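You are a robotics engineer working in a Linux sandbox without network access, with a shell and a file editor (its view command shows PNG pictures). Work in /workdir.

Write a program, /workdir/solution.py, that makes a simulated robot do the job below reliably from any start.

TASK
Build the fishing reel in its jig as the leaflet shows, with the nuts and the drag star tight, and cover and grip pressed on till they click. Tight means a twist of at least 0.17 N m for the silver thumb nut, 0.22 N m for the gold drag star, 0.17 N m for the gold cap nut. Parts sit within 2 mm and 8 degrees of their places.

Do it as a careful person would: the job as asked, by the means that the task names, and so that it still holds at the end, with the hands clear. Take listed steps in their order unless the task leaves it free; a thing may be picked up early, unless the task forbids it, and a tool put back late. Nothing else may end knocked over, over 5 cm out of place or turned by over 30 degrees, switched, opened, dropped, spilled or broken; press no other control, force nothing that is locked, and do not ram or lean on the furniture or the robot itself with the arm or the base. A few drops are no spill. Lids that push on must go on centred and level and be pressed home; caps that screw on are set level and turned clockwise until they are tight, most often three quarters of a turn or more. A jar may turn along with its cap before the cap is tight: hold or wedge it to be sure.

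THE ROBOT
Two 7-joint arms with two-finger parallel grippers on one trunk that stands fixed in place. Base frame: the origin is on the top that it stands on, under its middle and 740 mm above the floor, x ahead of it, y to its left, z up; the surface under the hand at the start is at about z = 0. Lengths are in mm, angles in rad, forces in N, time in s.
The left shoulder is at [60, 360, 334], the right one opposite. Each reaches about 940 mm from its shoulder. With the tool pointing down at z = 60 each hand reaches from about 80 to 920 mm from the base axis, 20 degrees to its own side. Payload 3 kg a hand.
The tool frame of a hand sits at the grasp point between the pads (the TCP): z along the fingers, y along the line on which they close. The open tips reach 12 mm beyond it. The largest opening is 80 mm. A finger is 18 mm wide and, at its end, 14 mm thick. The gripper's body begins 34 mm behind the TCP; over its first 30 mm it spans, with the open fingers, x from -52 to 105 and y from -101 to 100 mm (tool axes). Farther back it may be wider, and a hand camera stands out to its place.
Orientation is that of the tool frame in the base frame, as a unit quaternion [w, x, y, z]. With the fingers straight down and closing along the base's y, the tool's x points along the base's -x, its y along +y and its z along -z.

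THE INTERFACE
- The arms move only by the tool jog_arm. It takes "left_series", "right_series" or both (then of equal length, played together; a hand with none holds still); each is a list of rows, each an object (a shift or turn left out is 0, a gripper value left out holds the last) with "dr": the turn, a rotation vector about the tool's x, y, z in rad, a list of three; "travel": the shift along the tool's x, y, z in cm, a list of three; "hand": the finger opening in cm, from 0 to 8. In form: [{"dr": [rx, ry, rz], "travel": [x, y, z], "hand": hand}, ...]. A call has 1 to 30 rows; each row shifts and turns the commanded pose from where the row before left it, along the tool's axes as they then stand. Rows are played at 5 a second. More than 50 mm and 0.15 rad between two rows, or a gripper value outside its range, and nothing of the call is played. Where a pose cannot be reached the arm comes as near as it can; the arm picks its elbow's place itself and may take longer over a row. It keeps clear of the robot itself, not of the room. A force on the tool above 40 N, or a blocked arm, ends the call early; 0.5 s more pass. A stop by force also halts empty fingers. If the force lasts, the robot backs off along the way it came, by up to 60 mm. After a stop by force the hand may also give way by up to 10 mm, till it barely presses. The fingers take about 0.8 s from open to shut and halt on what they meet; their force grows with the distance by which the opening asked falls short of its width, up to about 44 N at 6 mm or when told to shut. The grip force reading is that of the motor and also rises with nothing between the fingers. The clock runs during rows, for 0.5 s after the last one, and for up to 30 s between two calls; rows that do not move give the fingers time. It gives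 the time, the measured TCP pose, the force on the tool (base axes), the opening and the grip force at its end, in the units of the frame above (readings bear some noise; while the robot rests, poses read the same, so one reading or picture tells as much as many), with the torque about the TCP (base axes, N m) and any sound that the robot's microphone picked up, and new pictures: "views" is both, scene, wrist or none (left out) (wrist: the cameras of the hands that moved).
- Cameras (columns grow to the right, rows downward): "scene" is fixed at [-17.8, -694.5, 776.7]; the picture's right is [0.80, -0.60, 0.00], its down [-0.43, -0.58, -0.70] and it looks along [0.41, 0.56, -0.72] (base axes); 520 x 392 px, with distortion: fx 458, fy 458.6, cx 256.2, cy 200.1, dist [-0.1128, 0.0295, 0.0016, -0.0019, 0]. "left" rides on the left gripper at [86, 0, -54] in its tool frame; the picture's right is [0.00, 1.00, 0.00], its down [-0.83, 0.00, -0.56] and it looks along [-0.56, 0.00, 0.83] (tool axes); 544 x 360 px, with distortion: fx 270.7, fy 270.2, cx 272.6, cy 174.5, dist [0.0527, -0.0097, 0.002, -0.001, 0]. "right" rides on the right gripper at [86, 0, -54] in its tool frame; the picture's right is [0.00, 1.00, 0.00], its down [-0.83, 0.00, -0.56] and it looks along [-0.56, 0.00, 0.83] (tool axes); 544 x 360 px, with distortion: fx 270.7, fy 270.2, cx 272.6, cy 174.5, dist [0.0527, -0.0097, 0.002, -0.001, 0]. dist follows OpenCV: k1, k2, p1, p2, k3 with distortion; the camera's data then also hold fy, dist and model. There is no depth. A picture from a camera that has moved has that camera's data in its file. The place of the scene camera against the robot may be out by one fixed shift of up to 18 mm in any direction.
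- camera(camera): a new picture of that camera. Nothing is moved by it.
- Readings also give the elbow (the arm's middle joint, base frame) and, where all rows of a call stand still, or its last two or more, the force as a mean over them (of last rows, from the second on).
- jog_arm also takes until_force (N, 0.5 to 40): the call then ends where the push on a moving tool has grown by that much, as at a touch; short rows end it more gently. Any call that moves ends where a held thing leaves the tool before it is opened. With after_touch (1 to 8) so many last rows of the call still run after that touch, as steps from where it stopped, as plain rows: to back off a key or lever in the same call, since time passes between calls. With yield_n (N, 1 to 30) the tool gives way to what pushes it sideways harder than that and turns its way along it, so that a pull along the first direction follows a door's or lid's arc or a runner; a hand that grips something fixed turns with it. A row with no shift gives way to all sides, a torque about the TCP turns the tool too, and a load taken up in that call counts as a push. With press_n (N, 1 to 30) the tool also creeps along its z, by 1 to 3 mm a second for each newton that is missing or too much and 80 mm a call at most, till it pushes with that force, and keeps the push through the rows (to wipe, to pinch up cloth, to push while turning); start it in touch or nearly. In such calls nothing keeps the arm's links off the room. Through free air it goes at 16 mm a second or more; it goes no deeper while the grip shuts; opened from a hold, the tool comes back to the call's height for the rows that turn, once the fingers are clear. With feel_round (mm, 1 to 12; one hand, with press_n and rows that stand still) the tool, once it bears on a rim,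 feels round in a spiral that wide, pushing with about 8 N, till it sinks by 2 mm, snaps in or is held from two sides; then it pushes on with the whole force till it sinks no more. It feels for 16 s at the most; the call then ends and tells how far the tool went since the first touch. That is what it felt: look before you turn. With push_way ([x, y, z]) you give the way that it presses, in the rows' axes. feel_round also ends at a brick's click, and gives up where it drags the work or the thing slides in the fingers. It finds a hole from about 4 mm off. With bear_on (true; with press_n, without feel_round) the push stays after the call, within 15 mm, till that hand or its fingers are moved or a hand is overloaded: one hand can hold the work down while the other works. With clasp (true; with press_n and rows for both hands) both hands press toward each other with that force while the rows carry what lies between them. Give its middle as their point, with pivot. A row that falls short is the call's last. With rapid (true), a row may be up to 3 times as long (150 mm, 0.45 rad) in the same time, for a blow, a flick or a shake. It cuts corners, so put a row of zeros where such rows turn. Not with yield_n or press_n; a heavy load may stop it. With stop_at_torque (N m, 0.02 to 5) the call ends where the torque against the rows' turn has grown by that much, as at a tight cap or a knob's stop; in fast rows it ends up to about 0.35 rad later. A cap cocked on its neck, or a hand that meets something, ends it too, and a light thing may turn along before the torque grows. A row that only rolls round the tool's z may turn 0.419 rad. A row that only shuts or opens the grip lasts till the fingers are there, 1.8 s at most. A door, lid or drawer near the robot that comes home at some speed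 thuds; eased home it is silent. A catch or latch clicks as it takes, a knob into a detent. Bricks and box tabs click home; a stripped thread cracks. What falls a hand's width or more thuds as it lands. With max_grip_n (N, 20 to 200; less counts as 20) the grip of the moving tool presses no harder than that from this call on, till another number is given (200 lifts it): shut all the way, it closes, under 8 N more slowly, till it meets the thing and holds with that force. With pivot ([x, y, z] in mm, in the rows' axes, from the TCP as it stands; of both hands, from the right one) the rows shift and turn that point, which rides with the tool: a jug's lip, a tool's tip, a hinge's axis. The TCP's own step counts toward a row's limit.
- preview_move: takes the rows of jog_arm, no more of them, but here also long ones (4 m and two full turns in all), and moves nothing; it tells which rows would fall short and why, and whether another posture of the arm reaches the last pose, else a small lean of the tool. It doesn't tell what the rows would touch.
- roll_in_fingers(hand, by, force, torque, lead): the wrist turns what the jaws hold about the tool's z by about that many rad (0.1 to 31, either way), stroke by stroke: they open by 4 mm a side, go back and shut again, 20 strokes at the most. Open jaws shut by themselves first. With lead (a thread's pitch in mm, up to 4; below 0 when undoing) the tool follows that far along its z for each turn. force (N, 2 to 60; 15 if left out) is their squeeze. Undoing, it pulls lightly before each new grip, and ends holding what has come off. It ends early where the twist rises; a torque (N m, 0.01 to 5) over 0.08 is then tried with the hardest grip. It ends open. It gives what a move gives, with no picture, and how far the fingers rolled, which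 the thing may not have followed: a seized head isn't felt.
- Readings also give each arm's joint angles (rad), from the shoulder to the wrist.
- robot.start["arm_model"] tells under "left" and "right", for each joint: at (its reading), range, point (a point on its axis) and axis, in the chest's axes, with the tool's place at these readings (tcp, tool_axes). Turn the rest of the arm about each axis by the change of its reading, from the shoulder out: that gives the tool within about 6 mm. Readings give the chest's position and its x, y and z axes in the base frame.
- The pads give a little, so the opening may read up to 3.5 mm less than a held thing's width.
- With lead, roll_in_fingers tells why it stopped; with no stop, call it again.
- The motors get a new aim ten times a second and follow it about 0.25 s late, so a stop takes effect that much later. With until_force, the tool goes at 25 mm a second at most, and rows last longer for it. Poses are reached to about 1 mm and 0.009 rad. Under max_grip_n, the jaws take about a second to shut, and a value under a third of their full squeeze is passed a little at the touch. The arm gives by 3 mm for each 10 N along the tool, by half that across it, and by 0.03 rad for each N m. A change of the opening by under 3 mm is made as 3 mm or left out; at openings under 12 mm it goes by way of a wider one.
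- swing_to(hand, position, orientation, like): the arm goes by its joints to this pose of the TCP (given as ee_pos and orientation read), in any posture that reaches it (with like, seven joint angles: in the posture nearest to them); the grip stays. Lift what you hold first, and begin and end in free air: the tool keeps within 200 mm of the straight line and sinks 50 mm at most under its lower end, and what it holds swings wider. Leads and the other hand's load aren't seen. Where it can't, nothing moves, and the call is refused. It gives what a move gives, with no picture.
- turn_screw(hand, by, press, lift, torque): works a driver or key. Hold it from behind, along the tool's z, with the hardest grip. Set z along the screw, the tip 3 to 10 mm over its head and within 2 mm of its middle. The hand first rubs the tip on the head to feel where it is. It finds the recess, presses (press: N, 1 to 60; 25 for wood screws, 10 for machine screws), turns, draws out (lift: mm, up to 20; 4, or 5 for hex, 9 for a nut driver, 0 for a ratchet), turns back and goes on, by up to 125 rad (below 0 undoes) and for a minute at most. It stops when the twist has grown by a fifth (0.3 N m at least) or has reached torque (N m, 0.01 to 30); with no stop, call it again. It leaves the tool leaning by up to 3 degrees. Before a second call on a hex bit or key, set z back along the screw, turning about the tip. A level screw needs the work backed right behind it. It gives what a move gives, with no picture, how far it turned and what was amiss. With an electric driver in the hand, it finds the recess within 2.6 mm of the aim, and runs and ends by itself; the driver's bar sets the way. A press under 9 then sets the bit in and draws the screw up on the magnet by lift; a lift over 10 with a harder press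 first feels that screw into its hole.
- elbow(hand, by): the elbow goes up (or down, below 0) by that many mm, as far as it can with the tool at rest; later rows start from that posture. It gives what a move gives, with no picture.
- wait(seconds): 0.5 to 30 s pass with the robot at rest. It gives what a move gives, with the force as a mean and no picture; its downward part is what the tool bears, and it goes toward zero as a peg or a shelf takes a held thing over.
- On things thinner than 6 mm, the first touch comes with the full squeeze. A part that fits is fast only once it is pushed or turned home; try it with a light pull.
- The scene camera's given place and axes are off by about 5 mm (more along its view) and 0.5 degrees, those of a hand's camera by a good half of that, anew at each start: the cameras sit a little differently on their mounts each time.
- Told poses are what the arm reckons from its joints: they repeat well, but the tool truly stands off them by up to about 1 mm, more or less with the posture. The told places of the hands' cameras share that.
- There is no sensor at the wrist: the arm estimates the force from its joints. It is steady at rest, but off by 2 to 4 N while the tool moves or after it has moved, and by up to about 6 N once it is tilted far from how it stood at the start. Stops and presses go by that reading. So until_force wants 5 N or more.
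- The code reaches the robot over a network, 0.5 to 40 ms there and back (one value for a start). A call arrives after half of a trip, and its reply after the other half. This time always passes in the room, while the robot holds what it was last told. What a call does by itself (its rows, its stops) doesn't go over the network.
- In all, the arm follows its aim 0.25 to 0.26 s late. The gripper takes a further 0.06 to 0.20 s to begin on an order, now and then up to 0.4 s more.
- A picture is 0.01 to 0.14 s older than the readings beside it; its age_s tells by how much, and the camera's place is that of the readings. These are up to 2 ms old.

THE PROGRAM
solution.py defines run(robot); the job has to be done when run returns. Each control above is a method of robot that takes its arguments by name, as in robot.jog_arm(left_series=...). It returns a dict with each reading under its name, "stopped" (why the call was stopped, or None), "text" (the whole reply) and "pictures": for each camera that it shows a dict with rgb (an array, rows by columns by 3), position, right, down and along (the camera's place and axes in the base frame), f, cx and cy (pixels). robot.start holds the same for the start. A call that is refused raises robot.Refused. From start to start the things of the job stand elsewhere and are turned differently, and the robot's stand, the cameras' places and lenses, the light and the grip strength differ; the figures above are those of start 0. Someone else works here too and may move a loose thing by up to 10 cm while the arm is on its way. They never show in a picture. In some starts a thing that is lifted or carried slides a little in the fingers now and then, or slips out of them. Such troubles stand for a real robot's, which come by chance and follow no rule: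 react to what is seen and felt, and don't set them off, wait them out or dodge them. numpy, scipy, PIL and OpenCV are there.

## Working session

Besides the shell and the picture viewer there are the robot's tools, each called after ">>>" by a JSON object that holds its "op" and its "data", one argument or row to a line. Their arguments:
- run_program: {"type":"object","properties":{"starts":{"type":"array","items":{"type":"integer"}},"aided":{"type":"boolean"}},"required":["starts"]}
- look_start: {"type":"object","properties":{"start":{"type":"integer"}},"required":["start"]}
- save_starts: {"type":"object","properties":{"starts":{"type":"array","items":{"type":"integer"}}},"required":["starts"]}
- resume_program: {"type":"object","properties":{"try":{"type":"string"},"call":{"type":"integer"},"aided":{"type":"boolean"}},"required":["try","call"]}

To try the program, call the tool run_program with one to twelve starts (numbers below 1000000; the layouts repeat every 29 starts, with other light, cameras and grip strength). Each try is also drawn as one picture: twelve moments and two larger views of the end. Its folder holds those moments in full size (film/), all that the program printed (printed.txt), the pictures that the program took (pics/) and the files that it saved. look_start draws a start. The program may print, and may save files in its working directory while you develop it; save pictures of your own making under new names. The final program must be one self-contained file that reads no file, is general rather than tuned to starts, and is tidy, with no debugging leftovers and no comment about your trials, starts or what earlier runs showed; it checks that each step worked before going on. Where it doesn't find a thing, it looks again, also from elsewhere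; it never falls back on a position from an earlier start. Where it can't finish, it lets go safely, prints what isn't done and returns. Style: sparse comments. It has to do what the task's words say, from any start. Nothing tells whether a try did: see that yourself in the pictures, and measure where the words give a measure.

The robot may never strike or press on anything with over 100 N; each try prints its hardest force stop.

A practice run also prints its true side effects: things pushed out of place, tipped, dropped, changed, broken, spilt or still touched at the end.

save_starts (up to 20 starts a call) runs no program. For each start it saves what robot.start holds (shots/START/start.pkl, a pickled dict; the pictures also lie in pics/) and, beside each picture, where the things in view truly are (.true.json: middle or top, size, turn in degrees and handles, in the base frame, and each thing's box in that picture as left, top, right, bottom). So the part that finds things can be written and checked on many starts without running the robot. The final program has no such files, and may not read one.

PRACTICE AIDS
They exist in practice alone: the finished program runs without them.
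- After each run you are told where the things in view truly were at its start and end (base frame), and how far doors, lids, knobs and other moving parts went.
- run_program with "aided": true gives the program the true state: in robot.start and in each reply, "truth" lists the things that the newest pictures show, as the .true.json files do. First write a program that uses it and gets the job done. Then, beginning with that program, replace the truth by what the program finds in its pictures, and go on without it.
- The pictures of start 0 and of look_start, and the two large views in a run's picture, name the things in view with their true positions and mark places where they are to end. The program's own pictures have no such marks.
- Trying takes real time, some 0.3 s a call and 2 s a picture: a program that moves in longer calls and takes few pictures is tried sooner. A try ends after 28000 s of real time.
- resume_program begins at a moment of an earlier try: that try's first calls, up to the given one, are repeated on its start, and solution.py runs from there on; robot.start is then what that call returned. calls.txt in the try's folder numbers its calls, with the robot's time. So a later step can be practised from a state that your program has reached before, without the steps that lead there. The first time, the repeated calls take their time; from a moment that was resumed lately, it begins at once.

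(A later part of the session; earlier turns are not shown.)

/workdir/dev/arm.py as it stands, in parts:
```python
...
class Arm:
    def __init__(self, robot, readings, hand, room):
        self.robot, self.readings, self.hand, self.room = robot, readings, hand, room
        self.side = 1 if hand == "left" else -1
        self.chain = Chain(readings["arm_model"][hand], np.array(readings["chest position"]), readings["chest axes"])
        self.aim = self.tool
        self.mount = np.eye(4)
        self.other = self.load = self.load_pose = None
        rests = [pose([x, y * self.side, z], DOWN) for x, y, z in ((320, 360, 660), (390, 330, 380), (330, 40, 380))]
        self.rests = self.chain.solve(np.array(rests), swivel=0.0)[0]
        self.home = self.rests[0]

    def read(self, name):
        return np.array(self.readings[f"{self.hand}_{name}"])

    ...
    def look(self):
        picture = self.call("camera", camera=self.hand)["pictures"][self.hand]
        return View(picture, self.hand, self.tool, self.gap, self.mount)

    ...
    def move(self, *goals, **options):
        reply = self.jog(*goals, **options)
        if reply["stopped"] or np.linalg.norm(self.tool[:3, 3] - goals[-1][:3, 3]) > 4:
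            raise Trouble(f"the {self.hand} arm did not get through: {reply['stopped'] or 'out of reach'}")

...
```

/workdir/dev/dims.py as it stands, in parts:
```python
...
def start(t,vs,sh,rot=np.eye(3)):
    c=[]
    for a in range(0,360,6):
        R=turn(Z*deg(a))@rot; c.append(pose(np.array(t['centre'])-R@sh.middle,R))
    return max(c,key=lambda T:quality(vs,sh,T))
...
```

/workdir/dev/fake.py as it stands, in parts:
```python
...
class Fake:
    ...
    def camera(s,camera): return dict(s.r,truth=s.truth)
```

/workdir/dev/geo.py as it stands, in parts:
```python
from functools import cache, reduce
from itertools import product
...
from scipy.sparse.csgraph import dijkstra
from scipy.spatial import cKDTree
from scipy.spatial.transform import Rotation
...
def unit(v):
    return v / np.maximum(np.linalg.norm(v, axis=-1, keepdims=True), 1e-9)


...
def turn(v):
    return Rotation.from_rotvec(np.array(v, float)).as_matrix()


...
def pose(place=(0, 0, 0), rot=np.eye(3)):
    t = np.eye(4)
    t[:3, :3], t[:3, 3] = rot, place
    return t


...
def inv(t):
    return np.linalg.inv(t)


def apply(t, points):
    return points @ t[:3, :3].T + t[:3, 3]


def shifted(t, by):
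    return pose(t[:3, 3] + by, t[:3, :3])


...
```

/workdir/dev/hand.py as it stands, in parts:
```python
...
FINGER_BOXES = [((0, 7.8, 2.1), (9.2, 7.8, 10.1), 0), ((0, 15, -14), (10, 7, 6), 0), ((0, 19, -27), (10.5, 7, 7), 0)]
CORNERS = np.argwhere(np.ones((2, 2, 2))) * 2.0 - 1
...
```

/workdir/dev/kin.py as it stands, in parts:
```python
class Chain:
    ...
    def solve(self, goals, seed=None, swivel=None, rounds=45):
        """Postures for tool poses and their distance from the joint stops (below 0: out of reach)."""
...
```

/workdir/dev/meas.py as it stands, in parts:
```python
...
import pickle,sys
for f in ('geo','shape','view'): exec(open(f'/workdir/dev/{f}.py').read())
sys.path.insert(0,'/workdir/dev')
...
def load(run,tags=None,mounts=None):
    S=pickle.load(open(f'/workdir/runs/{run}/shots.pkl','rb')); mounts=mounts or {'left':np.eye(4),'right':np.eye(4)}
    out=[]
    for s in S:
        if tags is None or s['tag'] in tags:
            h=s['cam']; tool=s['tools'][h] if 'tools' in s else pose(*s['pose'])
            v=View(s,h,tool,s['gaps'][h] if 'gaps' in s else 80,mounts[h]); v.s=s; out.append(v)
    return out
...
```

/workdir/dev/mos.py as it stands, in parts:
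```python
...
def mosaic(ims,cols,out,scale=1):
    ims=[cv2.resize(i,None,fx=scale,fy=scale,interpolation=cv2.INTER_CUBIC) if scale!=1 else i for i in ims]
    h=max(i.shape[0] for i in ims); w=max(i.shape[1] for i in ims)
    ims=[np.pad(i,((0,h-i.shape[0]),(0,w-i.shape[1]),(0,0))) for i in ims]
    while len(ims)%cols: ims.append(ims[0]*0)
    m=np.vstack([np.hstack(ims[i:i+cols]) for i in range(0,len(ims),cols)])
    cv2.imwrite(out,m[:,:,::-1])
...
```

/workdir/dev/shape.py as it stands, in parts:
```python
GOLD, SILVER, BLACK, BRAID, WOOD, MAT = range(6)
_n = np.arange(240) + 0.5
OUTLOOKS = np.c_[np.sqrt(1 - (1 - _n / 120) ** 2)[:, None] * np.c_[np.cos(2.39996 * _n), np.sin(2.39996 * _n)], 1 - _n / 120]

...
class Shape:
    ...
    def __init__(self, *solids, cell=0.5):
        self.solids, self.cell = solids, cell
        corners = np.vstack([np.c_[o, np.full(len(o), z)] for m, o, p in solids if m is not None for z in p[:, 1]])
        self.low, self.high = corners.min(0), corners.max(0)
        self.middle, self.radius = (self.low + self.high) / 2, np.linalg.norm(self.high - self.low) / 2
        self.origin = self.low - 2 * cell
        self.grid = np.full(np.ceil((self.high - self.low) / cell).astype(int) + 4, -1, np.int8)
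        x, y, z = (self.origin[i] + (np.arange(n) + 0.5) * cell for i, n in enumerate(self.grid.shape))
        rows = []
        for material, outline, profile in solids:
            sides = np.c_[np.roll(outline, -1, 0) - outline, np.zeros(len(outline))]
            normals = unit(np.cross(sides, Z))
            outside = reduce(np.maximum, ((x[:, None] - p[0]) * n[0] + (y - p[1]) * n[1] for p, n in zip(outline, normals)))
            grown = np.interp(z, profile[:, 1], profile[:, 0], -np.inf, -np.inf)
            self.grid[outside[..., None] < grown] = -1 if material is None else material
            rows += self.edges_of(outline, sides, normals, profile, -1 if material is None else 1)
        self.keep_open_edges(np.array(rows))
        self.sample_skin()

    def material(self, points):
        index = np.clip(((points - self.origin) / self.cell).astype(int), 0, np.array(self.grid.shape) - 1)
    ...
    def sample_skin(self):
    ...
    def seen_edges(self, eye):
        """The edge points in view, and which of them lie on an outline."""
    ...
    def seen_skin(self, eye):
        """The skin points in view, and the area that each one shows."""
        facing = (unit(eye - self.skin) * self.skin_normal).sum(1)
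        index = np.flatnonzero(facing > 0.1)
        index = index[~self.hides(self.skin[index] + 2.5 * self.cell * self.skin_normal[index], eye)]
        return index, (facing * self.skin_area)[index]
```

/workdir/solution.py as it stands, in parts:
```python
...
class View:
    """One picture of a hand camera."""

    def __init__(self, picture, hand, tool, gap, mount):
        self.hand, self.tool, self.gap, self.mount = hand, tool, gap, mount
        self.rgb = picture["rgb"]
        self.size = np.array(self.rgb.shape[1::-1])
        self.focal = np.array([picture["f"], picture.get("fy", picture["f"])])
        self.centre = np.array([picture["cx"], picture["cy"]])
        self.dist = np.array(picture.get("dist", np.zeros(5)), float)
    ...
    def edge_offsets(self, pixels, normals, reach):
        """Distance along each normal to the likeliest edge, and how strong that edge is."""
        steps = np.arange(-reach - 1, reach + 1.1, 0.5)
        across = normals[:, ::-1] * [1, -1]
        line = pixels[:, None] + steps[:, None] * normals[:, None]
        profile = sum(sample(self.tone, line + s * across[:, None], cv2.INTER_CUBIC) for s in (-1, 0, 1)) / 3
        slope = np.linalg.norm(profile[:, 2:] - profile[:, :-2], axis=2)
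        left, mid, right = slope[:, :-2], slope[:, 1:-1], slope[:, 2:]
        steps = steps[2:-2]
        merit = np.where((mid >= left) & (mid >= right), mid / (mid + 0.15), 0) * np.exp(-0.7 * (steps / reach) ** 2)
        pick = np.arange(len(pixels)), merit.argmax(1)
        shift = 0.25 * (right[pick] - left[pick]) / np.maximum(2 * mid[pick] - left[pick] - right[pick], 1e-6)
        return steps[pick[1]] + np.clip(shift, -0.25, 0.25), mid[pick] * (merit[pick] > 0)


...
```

View /tmp/m.png

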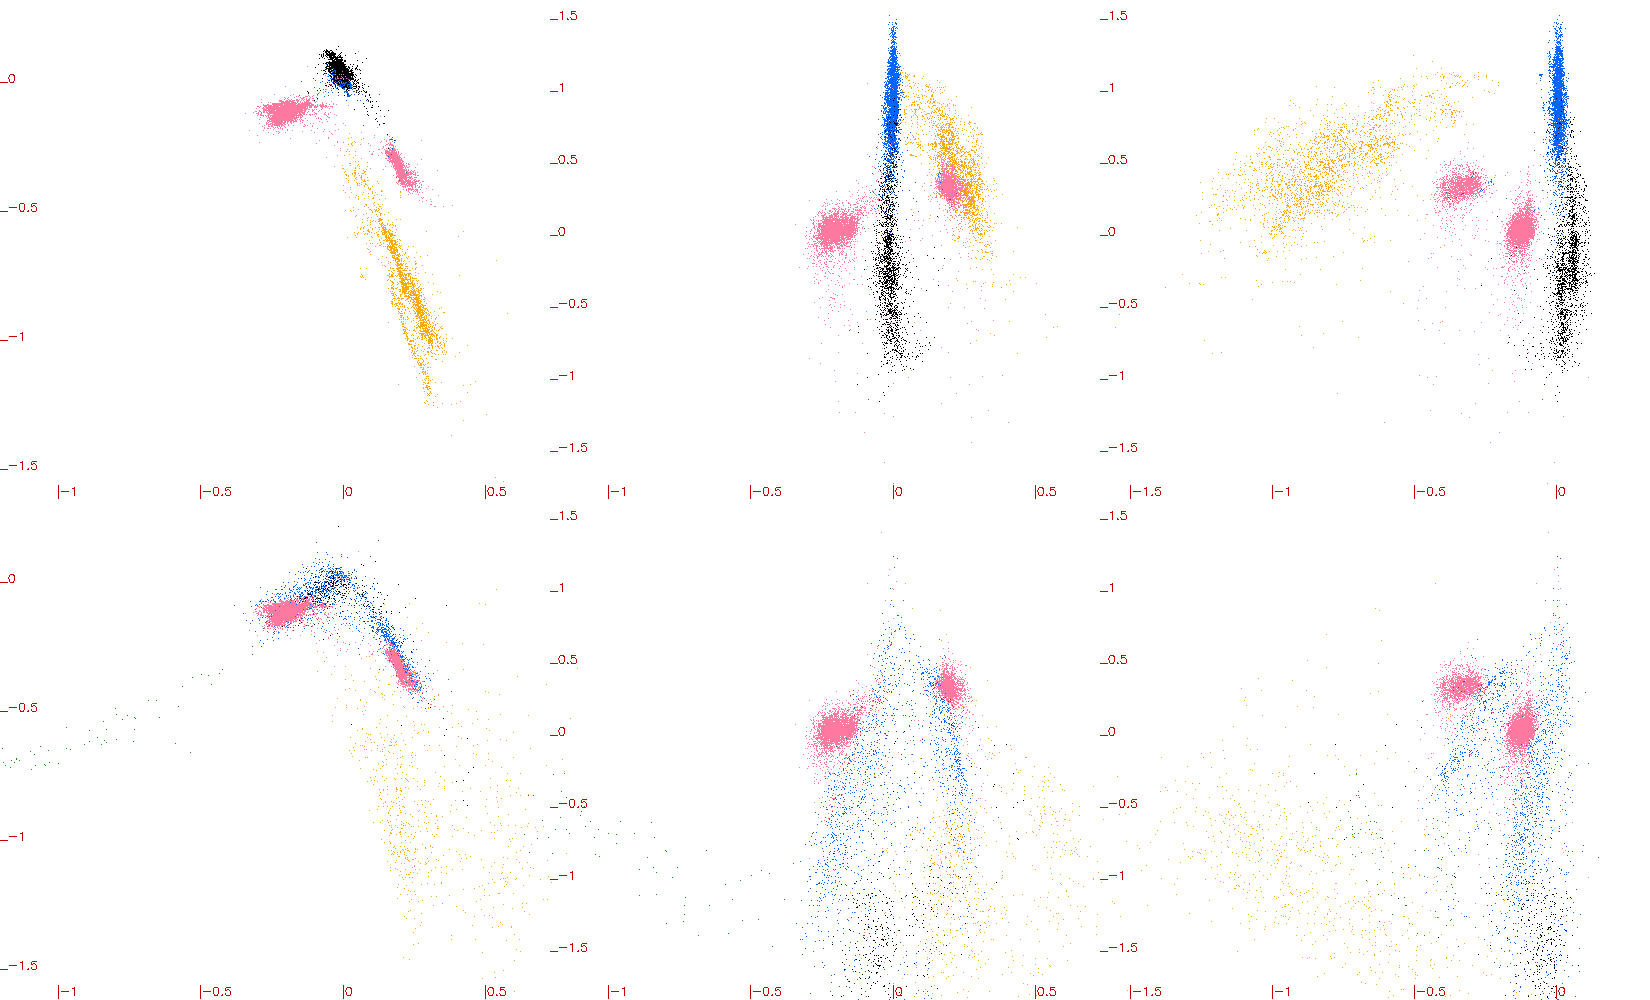

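```bash
cd /workdir/dev; cat > view.py <<'EOF'
def sample(image, pixels, how=cv2.INTER_LINEAR):
    return cv2.remap(image, pixels.astype(np.float32), None, how, borderMode=cv2.BORDER_REPLICATE)


def blur(image, sigma):
    return cv2.GaussianBlur(image.astype(np.float32), (0, 0), sigma)


def above(value, level, width):
    return np.clip((value - level) / (2 * width) + 0.5, 0, 1)


def white_of(picture):
    """The camera's colour cast, read from the open grey fingers in the picture's corners."""
    corners = np.log(blur(picture["rgb"], 1.5) + 6)[-25:, np.r_[:60, -60:0]].reshape(-1, 3)
    grey = corners[corners.mean(1) >= np.median(corners.mean(1))].mean(0)
    return np.exp(np.clip(grey - grey.mean(), -0.12, 0.12)).astype(np.float32)


class View:
    """One picture of a hand camera."""

    def __init__(self, picture, hand, tool, gap, mount, white):
        self.hand, self.tool, self.gap, self.mount = hand, tool, gap, mount
        self.rgb = picture["rgb"] / white
        self.size = np.array(self.rgb.shape[1::-1])
        self.focal = np.array([picture["f"], picture.get("fy", picture["f"])])
        self.centre = np.array([picture["cx"], picture["cy"]])
        self.dist = np.array(picture.get("dist", np.zeros(5)), float)
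        axes = Rotation.from_matrix(np.c_[picture["right"], picture["down"], picture["along"]]).as_matrix()
        self.told = pose(picture["position"], axes)
        self.tone = np.log(blur(self.rgb, 0.6) + 14) @ np.float32([[0.33, 1.3, 0.6], [0.34, -1.3, 0.6], [0.33, 0, -1.2]])
        self.free = np.ones(self.rgb.shape[:2], np.uint8)

    @property
    def frame(self):
        return self.told @ self.mount

    @property
    def eye(self):
        return self.frame[:3, 3]

    def project(self, points):
        return self.pixels(apply(inv(self.frame), points))

    def pixels(self, p):
        depth = np.maximum(p[..., 2], 1e-3)
        x, y = np.clip(p[..., 0] / depth, -1.5, 1.5), np.clip(p[..., 1] / depth, -1.5, 1.5)
        k1, k2, p1, p2, k3 = self.dist.tolist()
        r = x * x + y * y
        radial = 1 + r * (k1 + r * (k2 + r * k3))
        bent = [x * radial + 2 * p1 * x * y + p2 * (r + 2 * x * x), y * radial + 2 * p2 * x * y + p1 * (r + 2 * y * y)]
        return np.stack(bent, -1) * self.focal.astype(p.dtype) + self.centre.astype(p.dtype)

    def rays(self, pixels):
        plain = (np.reshape(pixels, (-1, 1, 2)).astype(float) - self.centre) / self.focal
        plain = cv2.undistortPoints(plain, np.eye(3), self.dist)[:, 0]
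        return unit(np.c_[plain, np.ones(len(plain))]) @ self.frame[:3, :3].T

    def cells(self, pixels):
        """Row and column of each pixel; those outside the picture get its rim, which is never free."""
        index = np.clip(pixels + 0.5, 0, self.size - 1).astype(np.int32)
        return index[..., 1], index[..., 0]

    def shows(self, points):
        return self.free[self.cells(self.project(points))] > 0

    def cover(self, mask, points, margin, value=0):
        """Paint the outline of a convex cloud of points."""
        p = apply(inv(self.frame), points)
        if (p[:, 2] > 1).any():
            p[:, 2] = np.maximum(p[:, 2], 1)
            outline = cv2.convexHull(np.round(np.clip(self.pixels(p), -900, 1500)).astype(np.int32))
            cv2.fillConvexPoly(mask, outline, value)
            if margin:
                cv2.polylines(mask, [outline], True, value, 2 * margin)

    def cover_thing(self, mask, thing, margin, value=0):
        for cloud in thing.shape.clouds:
            self.cover(mask, apply(thing.pose, cloud), margin, value)

    @cached_property
    def evidence(self):
        """Per pixel, from -100 to 100: each material facing up and facing aside, then edges of 8 slants."""
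        light = np.log(blur(self.rgb, 0.6) + 8)
        red, blue, light = light[..., 0] - light[..., 1], light[..., 2] - light[..., 1], light.mean(2)
        mat = above(-red, 0.08, 0.03) * above(red, -0.45, 0.1) * above(blue, -0.3, 0.05)
        wood = above(red, 0.1, 0.03) * above(-blue, 0.2, 0.04) * above(blue, -0.6, 0.05)
        ground = (mat + wood)[::4, ::4] + 1e-3
        level = blur(ground * (light - 0.33 * wood)[::4, ::4], 10) / blur(ground, 10)
        light = light - cv2.resize(level, self.size)
        grey = above(-np.hypot(red + 0.01, np.minimum(blue, np.maximum(blue - 0.08, 0))), -0.085, 0.035)
        bright, dark = above(light, 0.6, 0.15), above(-light, 0.75, 0.25)
        gold = above(red, -0.03, 0.05) * np.maximum(above(-blue, 0.6, 0.06), above(-blue, 0.17, 0.05) * above(light, 0.72, 0.08))
        braid = above(-red, 0.45, 0.1)
        silver = np.maximum(grey * above(light, 0.2, 0.15), bright * (1 - gold) * above(blue, -0.17, 0.04))
        black = np.maximum(grey * above(-light, -0.7, 0.15), 0.8 * dark * (1 - gold) * (1 - braid))
        plain = (mat + wood) * above(light - 0.33 * wood, -0.3, 0.15)
        maps = [2 * gold - 1, np.maximum(2 * gold - 1, 0.6 * dark - 0.6),
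                2 * silver - 1, np.maximum(grey, silver) * 0.8 - 0.2 * plain - np.maximum(gold, braid),
                2 * black - 1, 2 * black - 1, 2 * braid - 1, np.maximum(2 * braid - 1, dark - 1),
                2 * wood - 1, np.maximum(2 * wood - 1, dark - 1), 2 * mat - 1, 2 * mat - 1]
        across, down = (cv2.Sobel(self.tone, -1, i, 1 - i, scale=0.125) for i in (1, 0))
        xx, xy, yy = ((a * b).sum(2) for a, b in ((across, across), (across, down), (down, down)))
        for angle in np.arange(8) * np.pi / 8:
            c, s = np.float32([np.cos(angle), np.sin(angle)])
            steep = np.sqrt(np.maximum(c * c * xx + 2 * c * s * xy + s * s * yy, 0))
            steep = np.maximum(steep - 1.2 * np.sqrt(np.maximum(xx + yy - steep ** 2, 0)) - 0.015, 0)
            maps.append(1.6 * blur(steep / (steep + 0.08), 0.6) - 0.35)
        return (100 * np.clip(np.dstack(maps), -1, 1)).astype(np.int8)

    def edge_offsets(self, pixels, normals, reach):
        """Distance along each normal to the likeliest edge, and how strong that edge is."""
        steps = np.arange(-reach - 1, reach + 1.1, 0.5)
        across = normals[:, ::-1] * [1, -1]
        line = pixels[:, None] + steps[:, None] * normals[:, None]
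        profile = sum(sample(self.tone, line + s * across[:, None], cv2.INTER_CUBIC) for s in (-1, 0, 1)) / 3
        slope = np.linalg.norm(profile[:, 2:] - profile[:, :-2], axis=2)
        left, mid, right = slope[:, :-2], slope[:, 1:-1], slope[:, 2:]
        steps = steps[2:-2]
        merit = np.where((mid >= left) & (mid >= right), mid / (mid + 0.15), 0) * np.exp(-0.7 * (steps / reach) ** 2)
        pick = np.arange(len(pixels)), merit.argmax(1)
        shift = 0.25 * (right[pick] - left[pick]) / np.maximum(2 * mid[pick] - left[pick] - right[pick], 1e-6)
        return steps[pick[1]] + np.clip(shift, -0.25, 0.25), mid[pick] * (merit[pick] > 0)
EOF
sed -i 's/^from functools import cache, reduce/from functools import cache, cached_property, reduce/' geo.py
python3 - <<'EOF'
s=open('/workdir/dev/shape.py').read()
s=s.replace("""        corners = np.vstack([np.c_[o, np.full(len(o), z)] for m, o, p in solids if m is not None for z in p[:, 1]])
""","""        self.clouds = [np.vstack([np.c_[o + grow * unit(o - o.mean(0)), np.full(len(o), z)] for grow, z in profile[k:k + 2]])
                       for material, o, profile in solids if material is not None for k in range(len(profile) - 1)]
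        corners = np.vstack(self.clouds)
        self.corners = corners[ConvexHull(corners).vertices]
""")
s=s.replace("""        self.sample_skin()
""","""        self.sample_skin()
        self.sketches = {}
""")
s+='''
    def sketch(self, outlook):
        """A few skin and edge points as seen from one of the outlooks: point, normal or tangent, material, weight."""
        if outlook not in self.sketches:
            eye, rows = self.middle + (250 + self.radius) * OUTLOOKS[outlook], []
            skin, area = self.seen_skin(eye)
            edges, outline = self.seen_edges(eye)
            length = self.length[edges] * np.linalg.norm(np.cross(self.tangent[edges], OUTLOOKS[outlook]), axis=1)
            for table, weight in ((np.c_[self.skin, self.skin_normal, self.skin_material][skin], area),
                                  (np.c_[self.point, self.tangent, self.length][edges], length * (1.5 + 1.5 * outline))):
                picks = np.searchsorted(np.cumsum(weight), (np.arange(SKETCH) + 0.5) / SKETCH * weight.sum())
                rows.append(np.c_[table[picks], np.full(SKETCH, weight.sum() / SKETCH)])
            self.sketches[outlook] = np.vstack(rows).astype(np.float32)
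        return self.sketches[outlook]
'''
s=s.replace("_n = np.arange(240) + 0.5\nOUTLOOKS = np.c_[np.sqrt(1 - (1 - _n / 120) ** 2)[:, None] * np.c_[np.cos(2.39996 * _n), np.sin(2.39996 * _n)], 1 - _n / 120]","SKETCH = 90\nOUTLOOKS = np.array([[np.sqrt(1 - z * z) * np.cos(2.39996 * i), np.sqrt(1 - z * z) * np.sin(2.39996 * i), z]\n                     for i, z in enumerate(np.linspace(-1, 1, 240))])")
open('/workdir/dev/shape.py','w').write(s)
s=open('/workdir/dev/geo.py').read().replace("import cKDTree","import ConvexHull, cKDTree")
open('/workdir/dev/geo.py','w').write(s)
EOF
cat > match.py <<'EOF'
RANDOM = np.random.default_rng(1)


def match(shape, places, view):
    """For each place: the evidence that the picture gives, the most it could give, and how much is in free view."""
    local = (inv(view.frame) @ places).astype(np.float32)
    rot, shift = local[:, :3, :3], local[:, None, :3, 3]
    eyes = -(shift @ rot)[:, 0] - shape.middle
    outlooks, which = np.unique((eyes @ OUTLOOKS.T).argmax(1), return_inverse=True)
    rows = np.array([shape.sketch(o) for o in outlooks])[which]
    points = rows[..., :3] @ rot.mT + shift
    tip, way = points[:, SKETCH:], rows[:, SKETCH:, 3:6] @ rot.mT
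    way = way[..., :2] * tip[..., 2:] - tip[..., :2] * way[..., 2:]
    slant = np.round(np.arctan2(way[..., 0], -way[..., 1]) * (8 / np.pi)).astype(int) % 8
    aside = (rows[:, :SKETCH, 3:6] @ places[:, 2, :3, None].astype(np.float32))[..., 0] < 0.55
    layer = np.hstack([2 * rows[:, :SKETCH, 6].astype(int) + aside, 12 + slant])
    row, column = view.cells(view.pixels(points))
    weight = rows[..., 7] * view.free[row, column]
    best = np.where(layer == 2 * SILVER + 1, 0.3, 1)
    return (weight * view.evidence[row, column, layer]).sum(1) / 100, (weight * best).sum(1), weight.sum(1) / rows[..., 7].sum(1)


def gain(shape, places, views):
    return sum(match(shape, places, view)[0] for view in views) / max(len(views), 1)


def jolted(places, centre, spread, count):
    """Random neighbours of each place, turned about its own centre."""
    places = np.repeat(places, count, 0)
    noise = RANDOM.normal(size=(len(places), 6)) * spread * RANDOM.uniform(0.2, 1.3, (len(places), 1))
    centres = places[:, :3, :3] @ centre + places[:, :3, 3]
    places[:, :3, :3] = turn(noise[:, 3:]) @ places[:, :3, :3]
    places[:, :3, 3] = centres + noise[:, :3] - places[:, :3, :3] @ centre
    return places


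def climb(score, places, centre, spread, rounds=9, keep=8):
    """The best place that a narrowing random search finds near the given ones, and its score."""
    scores = score(places)
    for scale in np.geomspace(1, 0.12, rounds):
        best = np.argsort(-scores)[:keep]
        fresh = jolted(places[best], centre, scale * np.array(spread), 100 // len(best))
        places, scores = np.vstack([places[best], fresh]), np.r_[scores[best], score(fresh)]
    return places[scores.argmax()], scores.max()


def edge_terms(shape, place, view, reach):
    """The model's edge points in view, their offsets to the picture's edges, weights, and pixels per mm of shift."""
    index = shape.seen_edges(apply(inv(place), view.eye))[0]
    index = index[view.shows(apply(place, shape.point[index]))]
    points = apply(place, shape.point[index])
    if not len(index):
        return points, np.zeros(0), np.zeros(0), points
    pixels = view.project(points)
    slopes = np.stack([view.project(points + 0.01 * axis) - pixels for axis in (X, Y, Z)], 1) / 0.01
    along = (shape.tangent[index] @ place[:3, :3].T)[:, None] @ slopes
    normals = unit(along[:, 0])[:, ::-1] * [1, -1]
    offsets, strength = view.edge_offsets(pixels, normals, reach)
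    span = np.minimum(shape.length[index] * np.linalg.norm(along[:, 0], axis=1) / 2, 1)
    weights = span * strength / (strength + 0.12) / (1 + (offsets / (0.25 * reach + 0.1)) ** 2)
    return points, offsets, weights, (slopes @ normals[..., None])[..., 0]


def refine(shape, place, views, spread, reaches=(4, 3, 2, 1.5, 1.5), slack=0.3, mount_spread=None):
    """Fit the model's edges to the pictures; each picture may be off by the slack, and the camera's mount may move."""
    slack, spread = np.broadcast_to(slack, len(views)), np.array(spread, float)
    free = np.r_[spread, np.zeros(6) if mount_spread is None else mount_spread, np.repeat(slack, 3)]
    stiffness, moved = 1 / np.maximum(free, 1e-6) ** 2, np.zeros(len(free))
    for reach in reaches:
        normal, pull, centre = np.diag(stiffness), -stiffness * moved, apply(place, shape.middle)
        for k, view in enumerate(views):
            own = slice(12 + 3 * k, 15 + 3 * k)
            points, offsets, weights, slope = edge_terms(shape, shifted(place, moved[own]), view, reach)
            jac = np.zeros((len(points), len(free)))
            jac[:, :3] = jac[:, own] = slope
            jac[:, 3:6] = np.cross(points - centre, slope)
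            jac[:, 6:9], jac[:, 9:12] = (-v @ view.frame[:3, :3] for v in (slope, np.cross(points - view.eye, slope)))
            normal += jac.T @ (jac * weights[:, None])
            pull += jac.T @ (weights * offsets)
        step = np.linalg.solve(normal, pull)
        moved += step
        place = pose(centre + step[:3], turn(step[3:6])) @ pose(-centre) @ place
        if mount_spread is not None:
            views[0].mount[:] = views[0].mount @ pose(step[6:9], turn(step[9:12]))
    return place
EOF
cat > /tmp/t11.py <<'EOF'
import pickle,sys
for f in 'geo shape parts view hand match'.split(): exec(open(f'/workdir/dev/{f}.py').read())
sys.path.insert(0,'/workdir/dev'); from mos import mosaic
import time
S=pickle.load(open('/workdir/runs/011_start16/shots.pkl','rb')); st=pickle.load(open('/workdir/shots/16/start.pkl','rb'))
ims=[]
for n in (0,3,9,12,14,20):
    s=S[n]; h=s['cam']; t=time.time(); v=View(s,h,s['tools'][h],80,np.eye(4),white_of(st['pictures'][h])); e=np.maximum(v.evidence,0)/100; print(time.time()-t)
    c=e[...,0,None]*[255,200,0]+e[...,2,None]*[255,255,255]+e[...,4,None]*[60,60,255]+e[...,6,None]*[0,255,0]+e[...,8,None]*[90,50,20]+e[...,10,None]*[0,60,30]
    im=s['rgb'].copy(); m=np.ones(im.shape[:2],np.uint8)
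    for mid,half,pitch in FINGER_BOXES:
        for sg in (1,-1): v.cover(m,apply(v.tool,(CORNERS*half+mid+Y*40)*[1,sg,1]),0)
    im[m==0,0]=200
    ims+=[im,np.clip(c,0,255).astype(np.uint8),np.repeat((e[...,12:].max(2)*255).astype(np.uint8)[...,None],3,2)]
mosaic(ims,3,'/tmp/m.png',.9)
EOF
python3 /tmp/t11.py
```

```text
0.08091902732849121
0.07529067993164062
0.05497431755065918
0.06771278381347656
0.04471468925476074
0.047864437103271484
```

View /tmp/m.png

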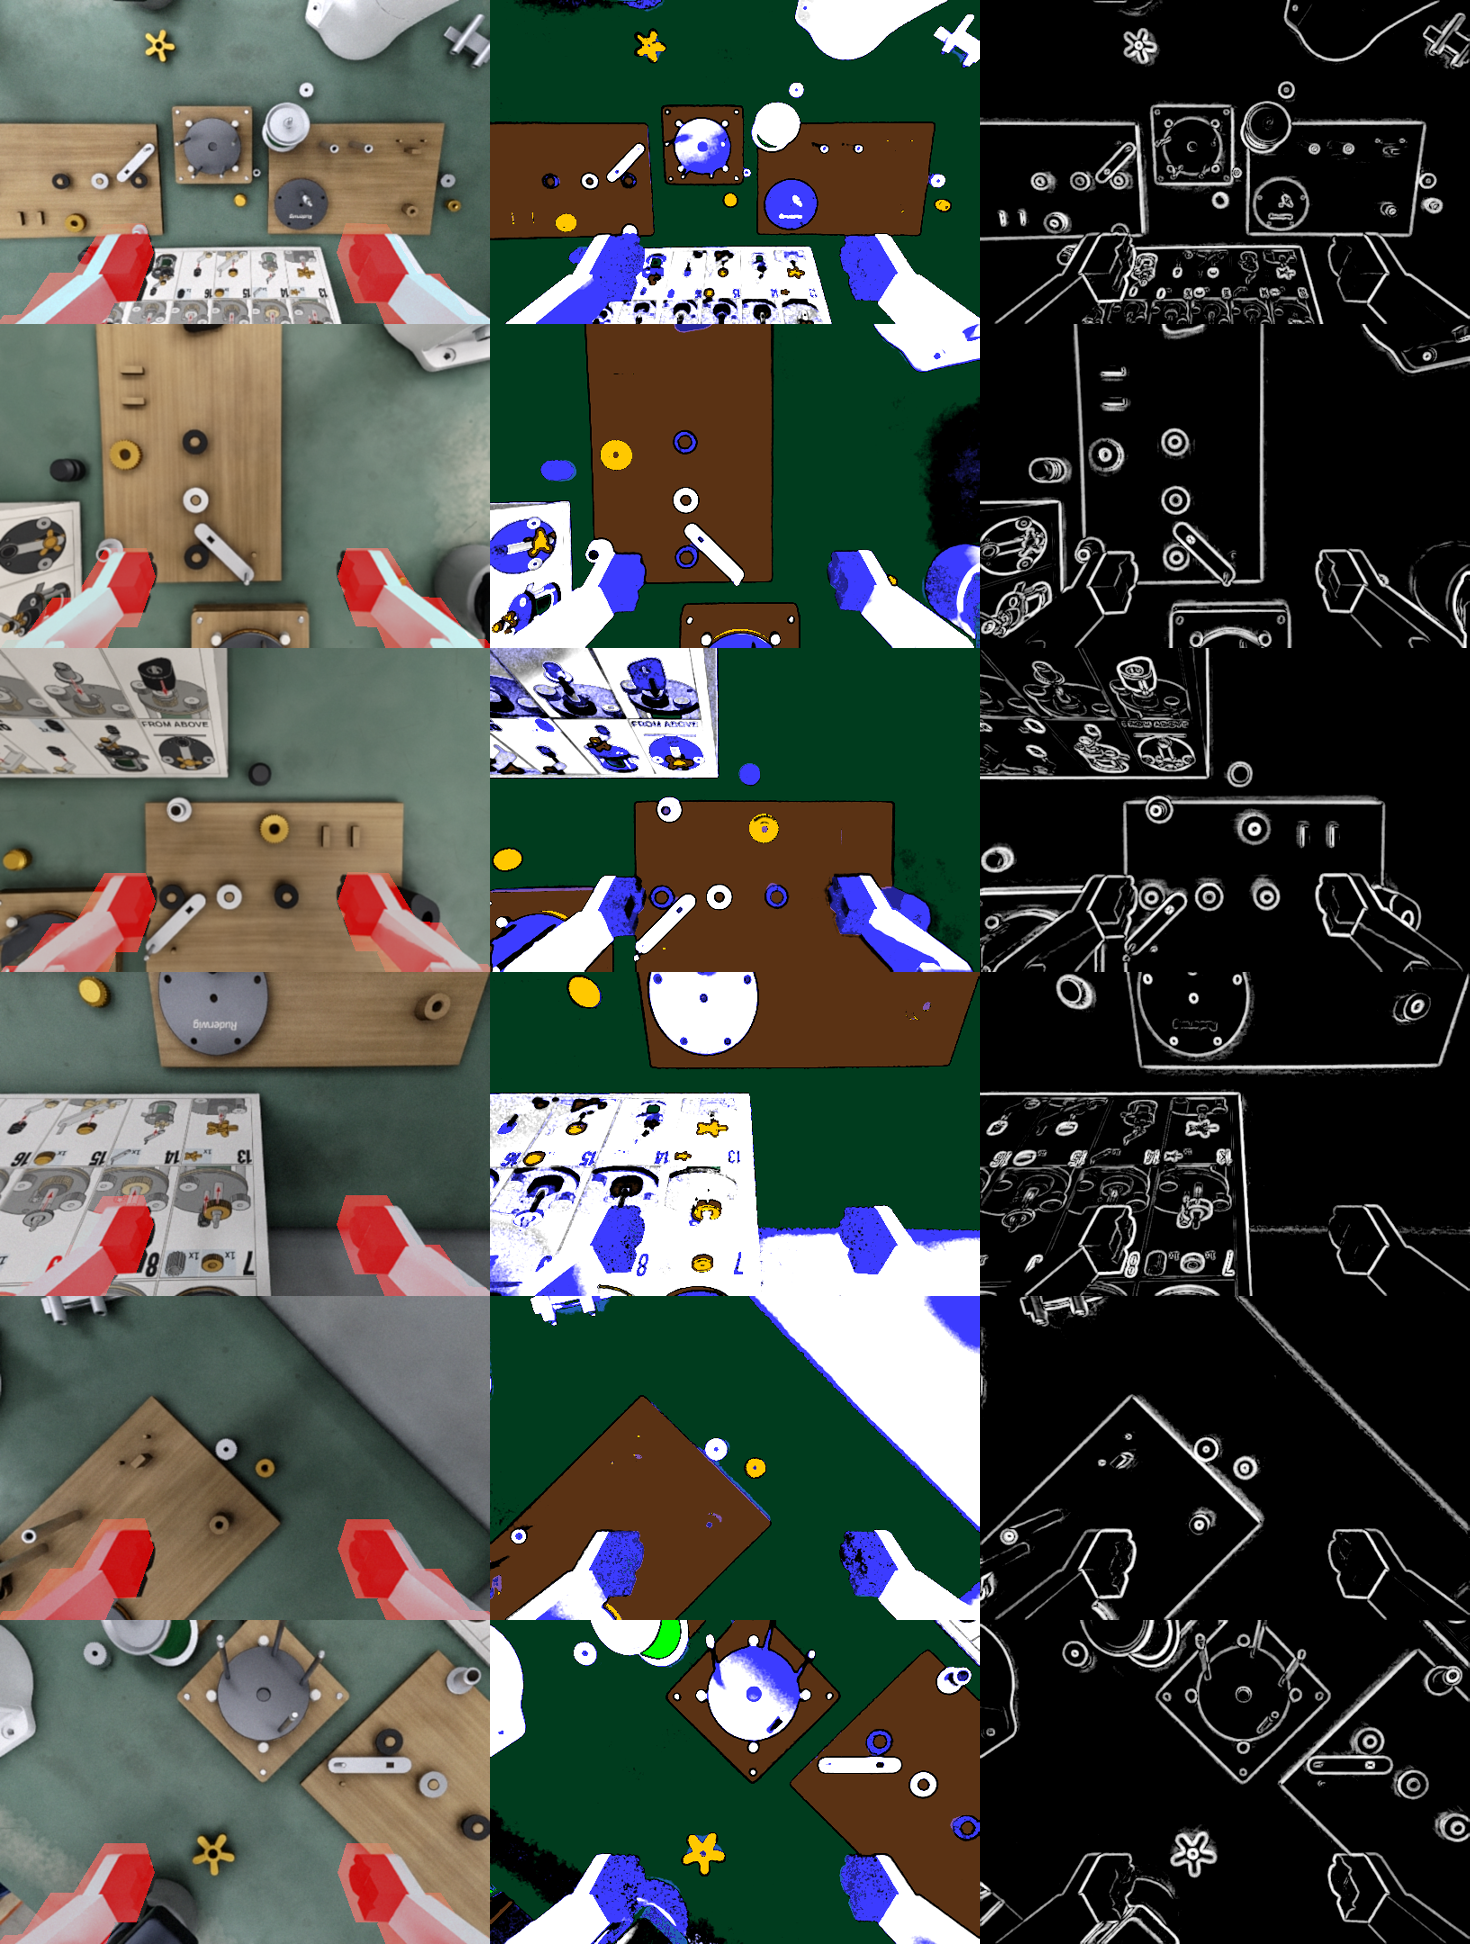

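```bash
cd /workdir; ls -la dev; cat dev/build.sh; wc -l dev/*.py
```

```text
total 132
drwxr-xr-x 2 agent agent 4096 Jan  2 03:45 .
drwxr-xr-x 8 agent agent 4096 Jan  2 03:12 ..
-rw-r--r-- 1 agent agent 8824 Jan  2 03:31 arm.py
-rwxr-xr-x 1 agent agent  209 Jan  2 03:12 build.sh
-rw-r--r-- 1 agent agent 1692 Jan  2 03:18 devlib.py
-rw-r--r-- 1 agent agent 3536 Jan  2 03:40 dims.py
-rw-r--r-- 1 agent agent  718 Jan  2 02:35 e1.py
-rw-r--r-- 1 agent agent 1499 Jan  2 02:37 e2.py
-rw-r--r-- 1 agent agent 2367 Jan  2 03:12 e3.py
-rw-r--r-- 1 agent agent 1490 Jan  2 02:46 e3r.py
-rw-r--r-- 1 agent agent 2483 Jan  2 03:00 e4r.py
-rw-r--r-- 1 agent agent 2252 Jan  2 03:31 e5r.py
-rw-r--r-- 1 agent agent 1378 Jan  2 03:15 fake.py
-rw-r--r-- 1 agent agent 1487 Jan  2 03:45 geo.py
-rw-r--r-- 1 agent agent 3571 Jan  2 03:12 hand.py
-rw-r--r-- 1 agent agent 3367 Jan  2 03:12 kin.py
-rw-r--r-- 1 agent agent 1962 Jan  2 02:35 lib0.py
-rw-r--r-- 1 agent agent 4783 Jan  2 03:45 match.py
-rw-r--r-- 1 agent agent 5698 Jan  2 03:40 meas.py
-rw-r--r-- 1 agent agent  737 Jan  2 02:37 mos.py
-rw-r--r-- 1 agent agent 4036 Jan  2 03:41 parts.py
-rw-r--r-- 1 agent agent 2419 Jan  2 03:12 room.py
-rw-r--r-- 1 agent agent 5290 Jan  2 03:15 scout.py
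-rw-r--r-- 1 agent agent 8701 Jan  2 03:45 shape.py
-rw-r--r-- 1 agent agent 6800 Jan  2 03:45 view.py
#!/bin/bash
cd /workdir/dev; : > ../solution.py
for f in geo shape parts view hand kin room arm "$@"; do cat $f.py >> ../solution.py; printf '\n\n' >> ../solution.py; done
python3 -m py_compile ../solution.py
  173 dev/arm.py
   21 dev/devlib.py
   65 dev/dims.py
   21 dev/e1.py
   34 dev/e2.py
   39 dev/e3.py
   28 dev/e3r.py
   47 dev/e4r.py
   35 dev/e5r.py
   23 dev/fake.py
   70 dev/geo.py
   68 dev/hand.py
   61 dev/kin.py
   38 dev/lib0.py
   85 dev/match.py
   94 dev/meas.py
   12 dev/mos.py
   60 dev/parts.py
   57 dev/room.py
   99 dev/scout.py
  151 dev/shape.py
  124 dev/view.py
 1405 total
```

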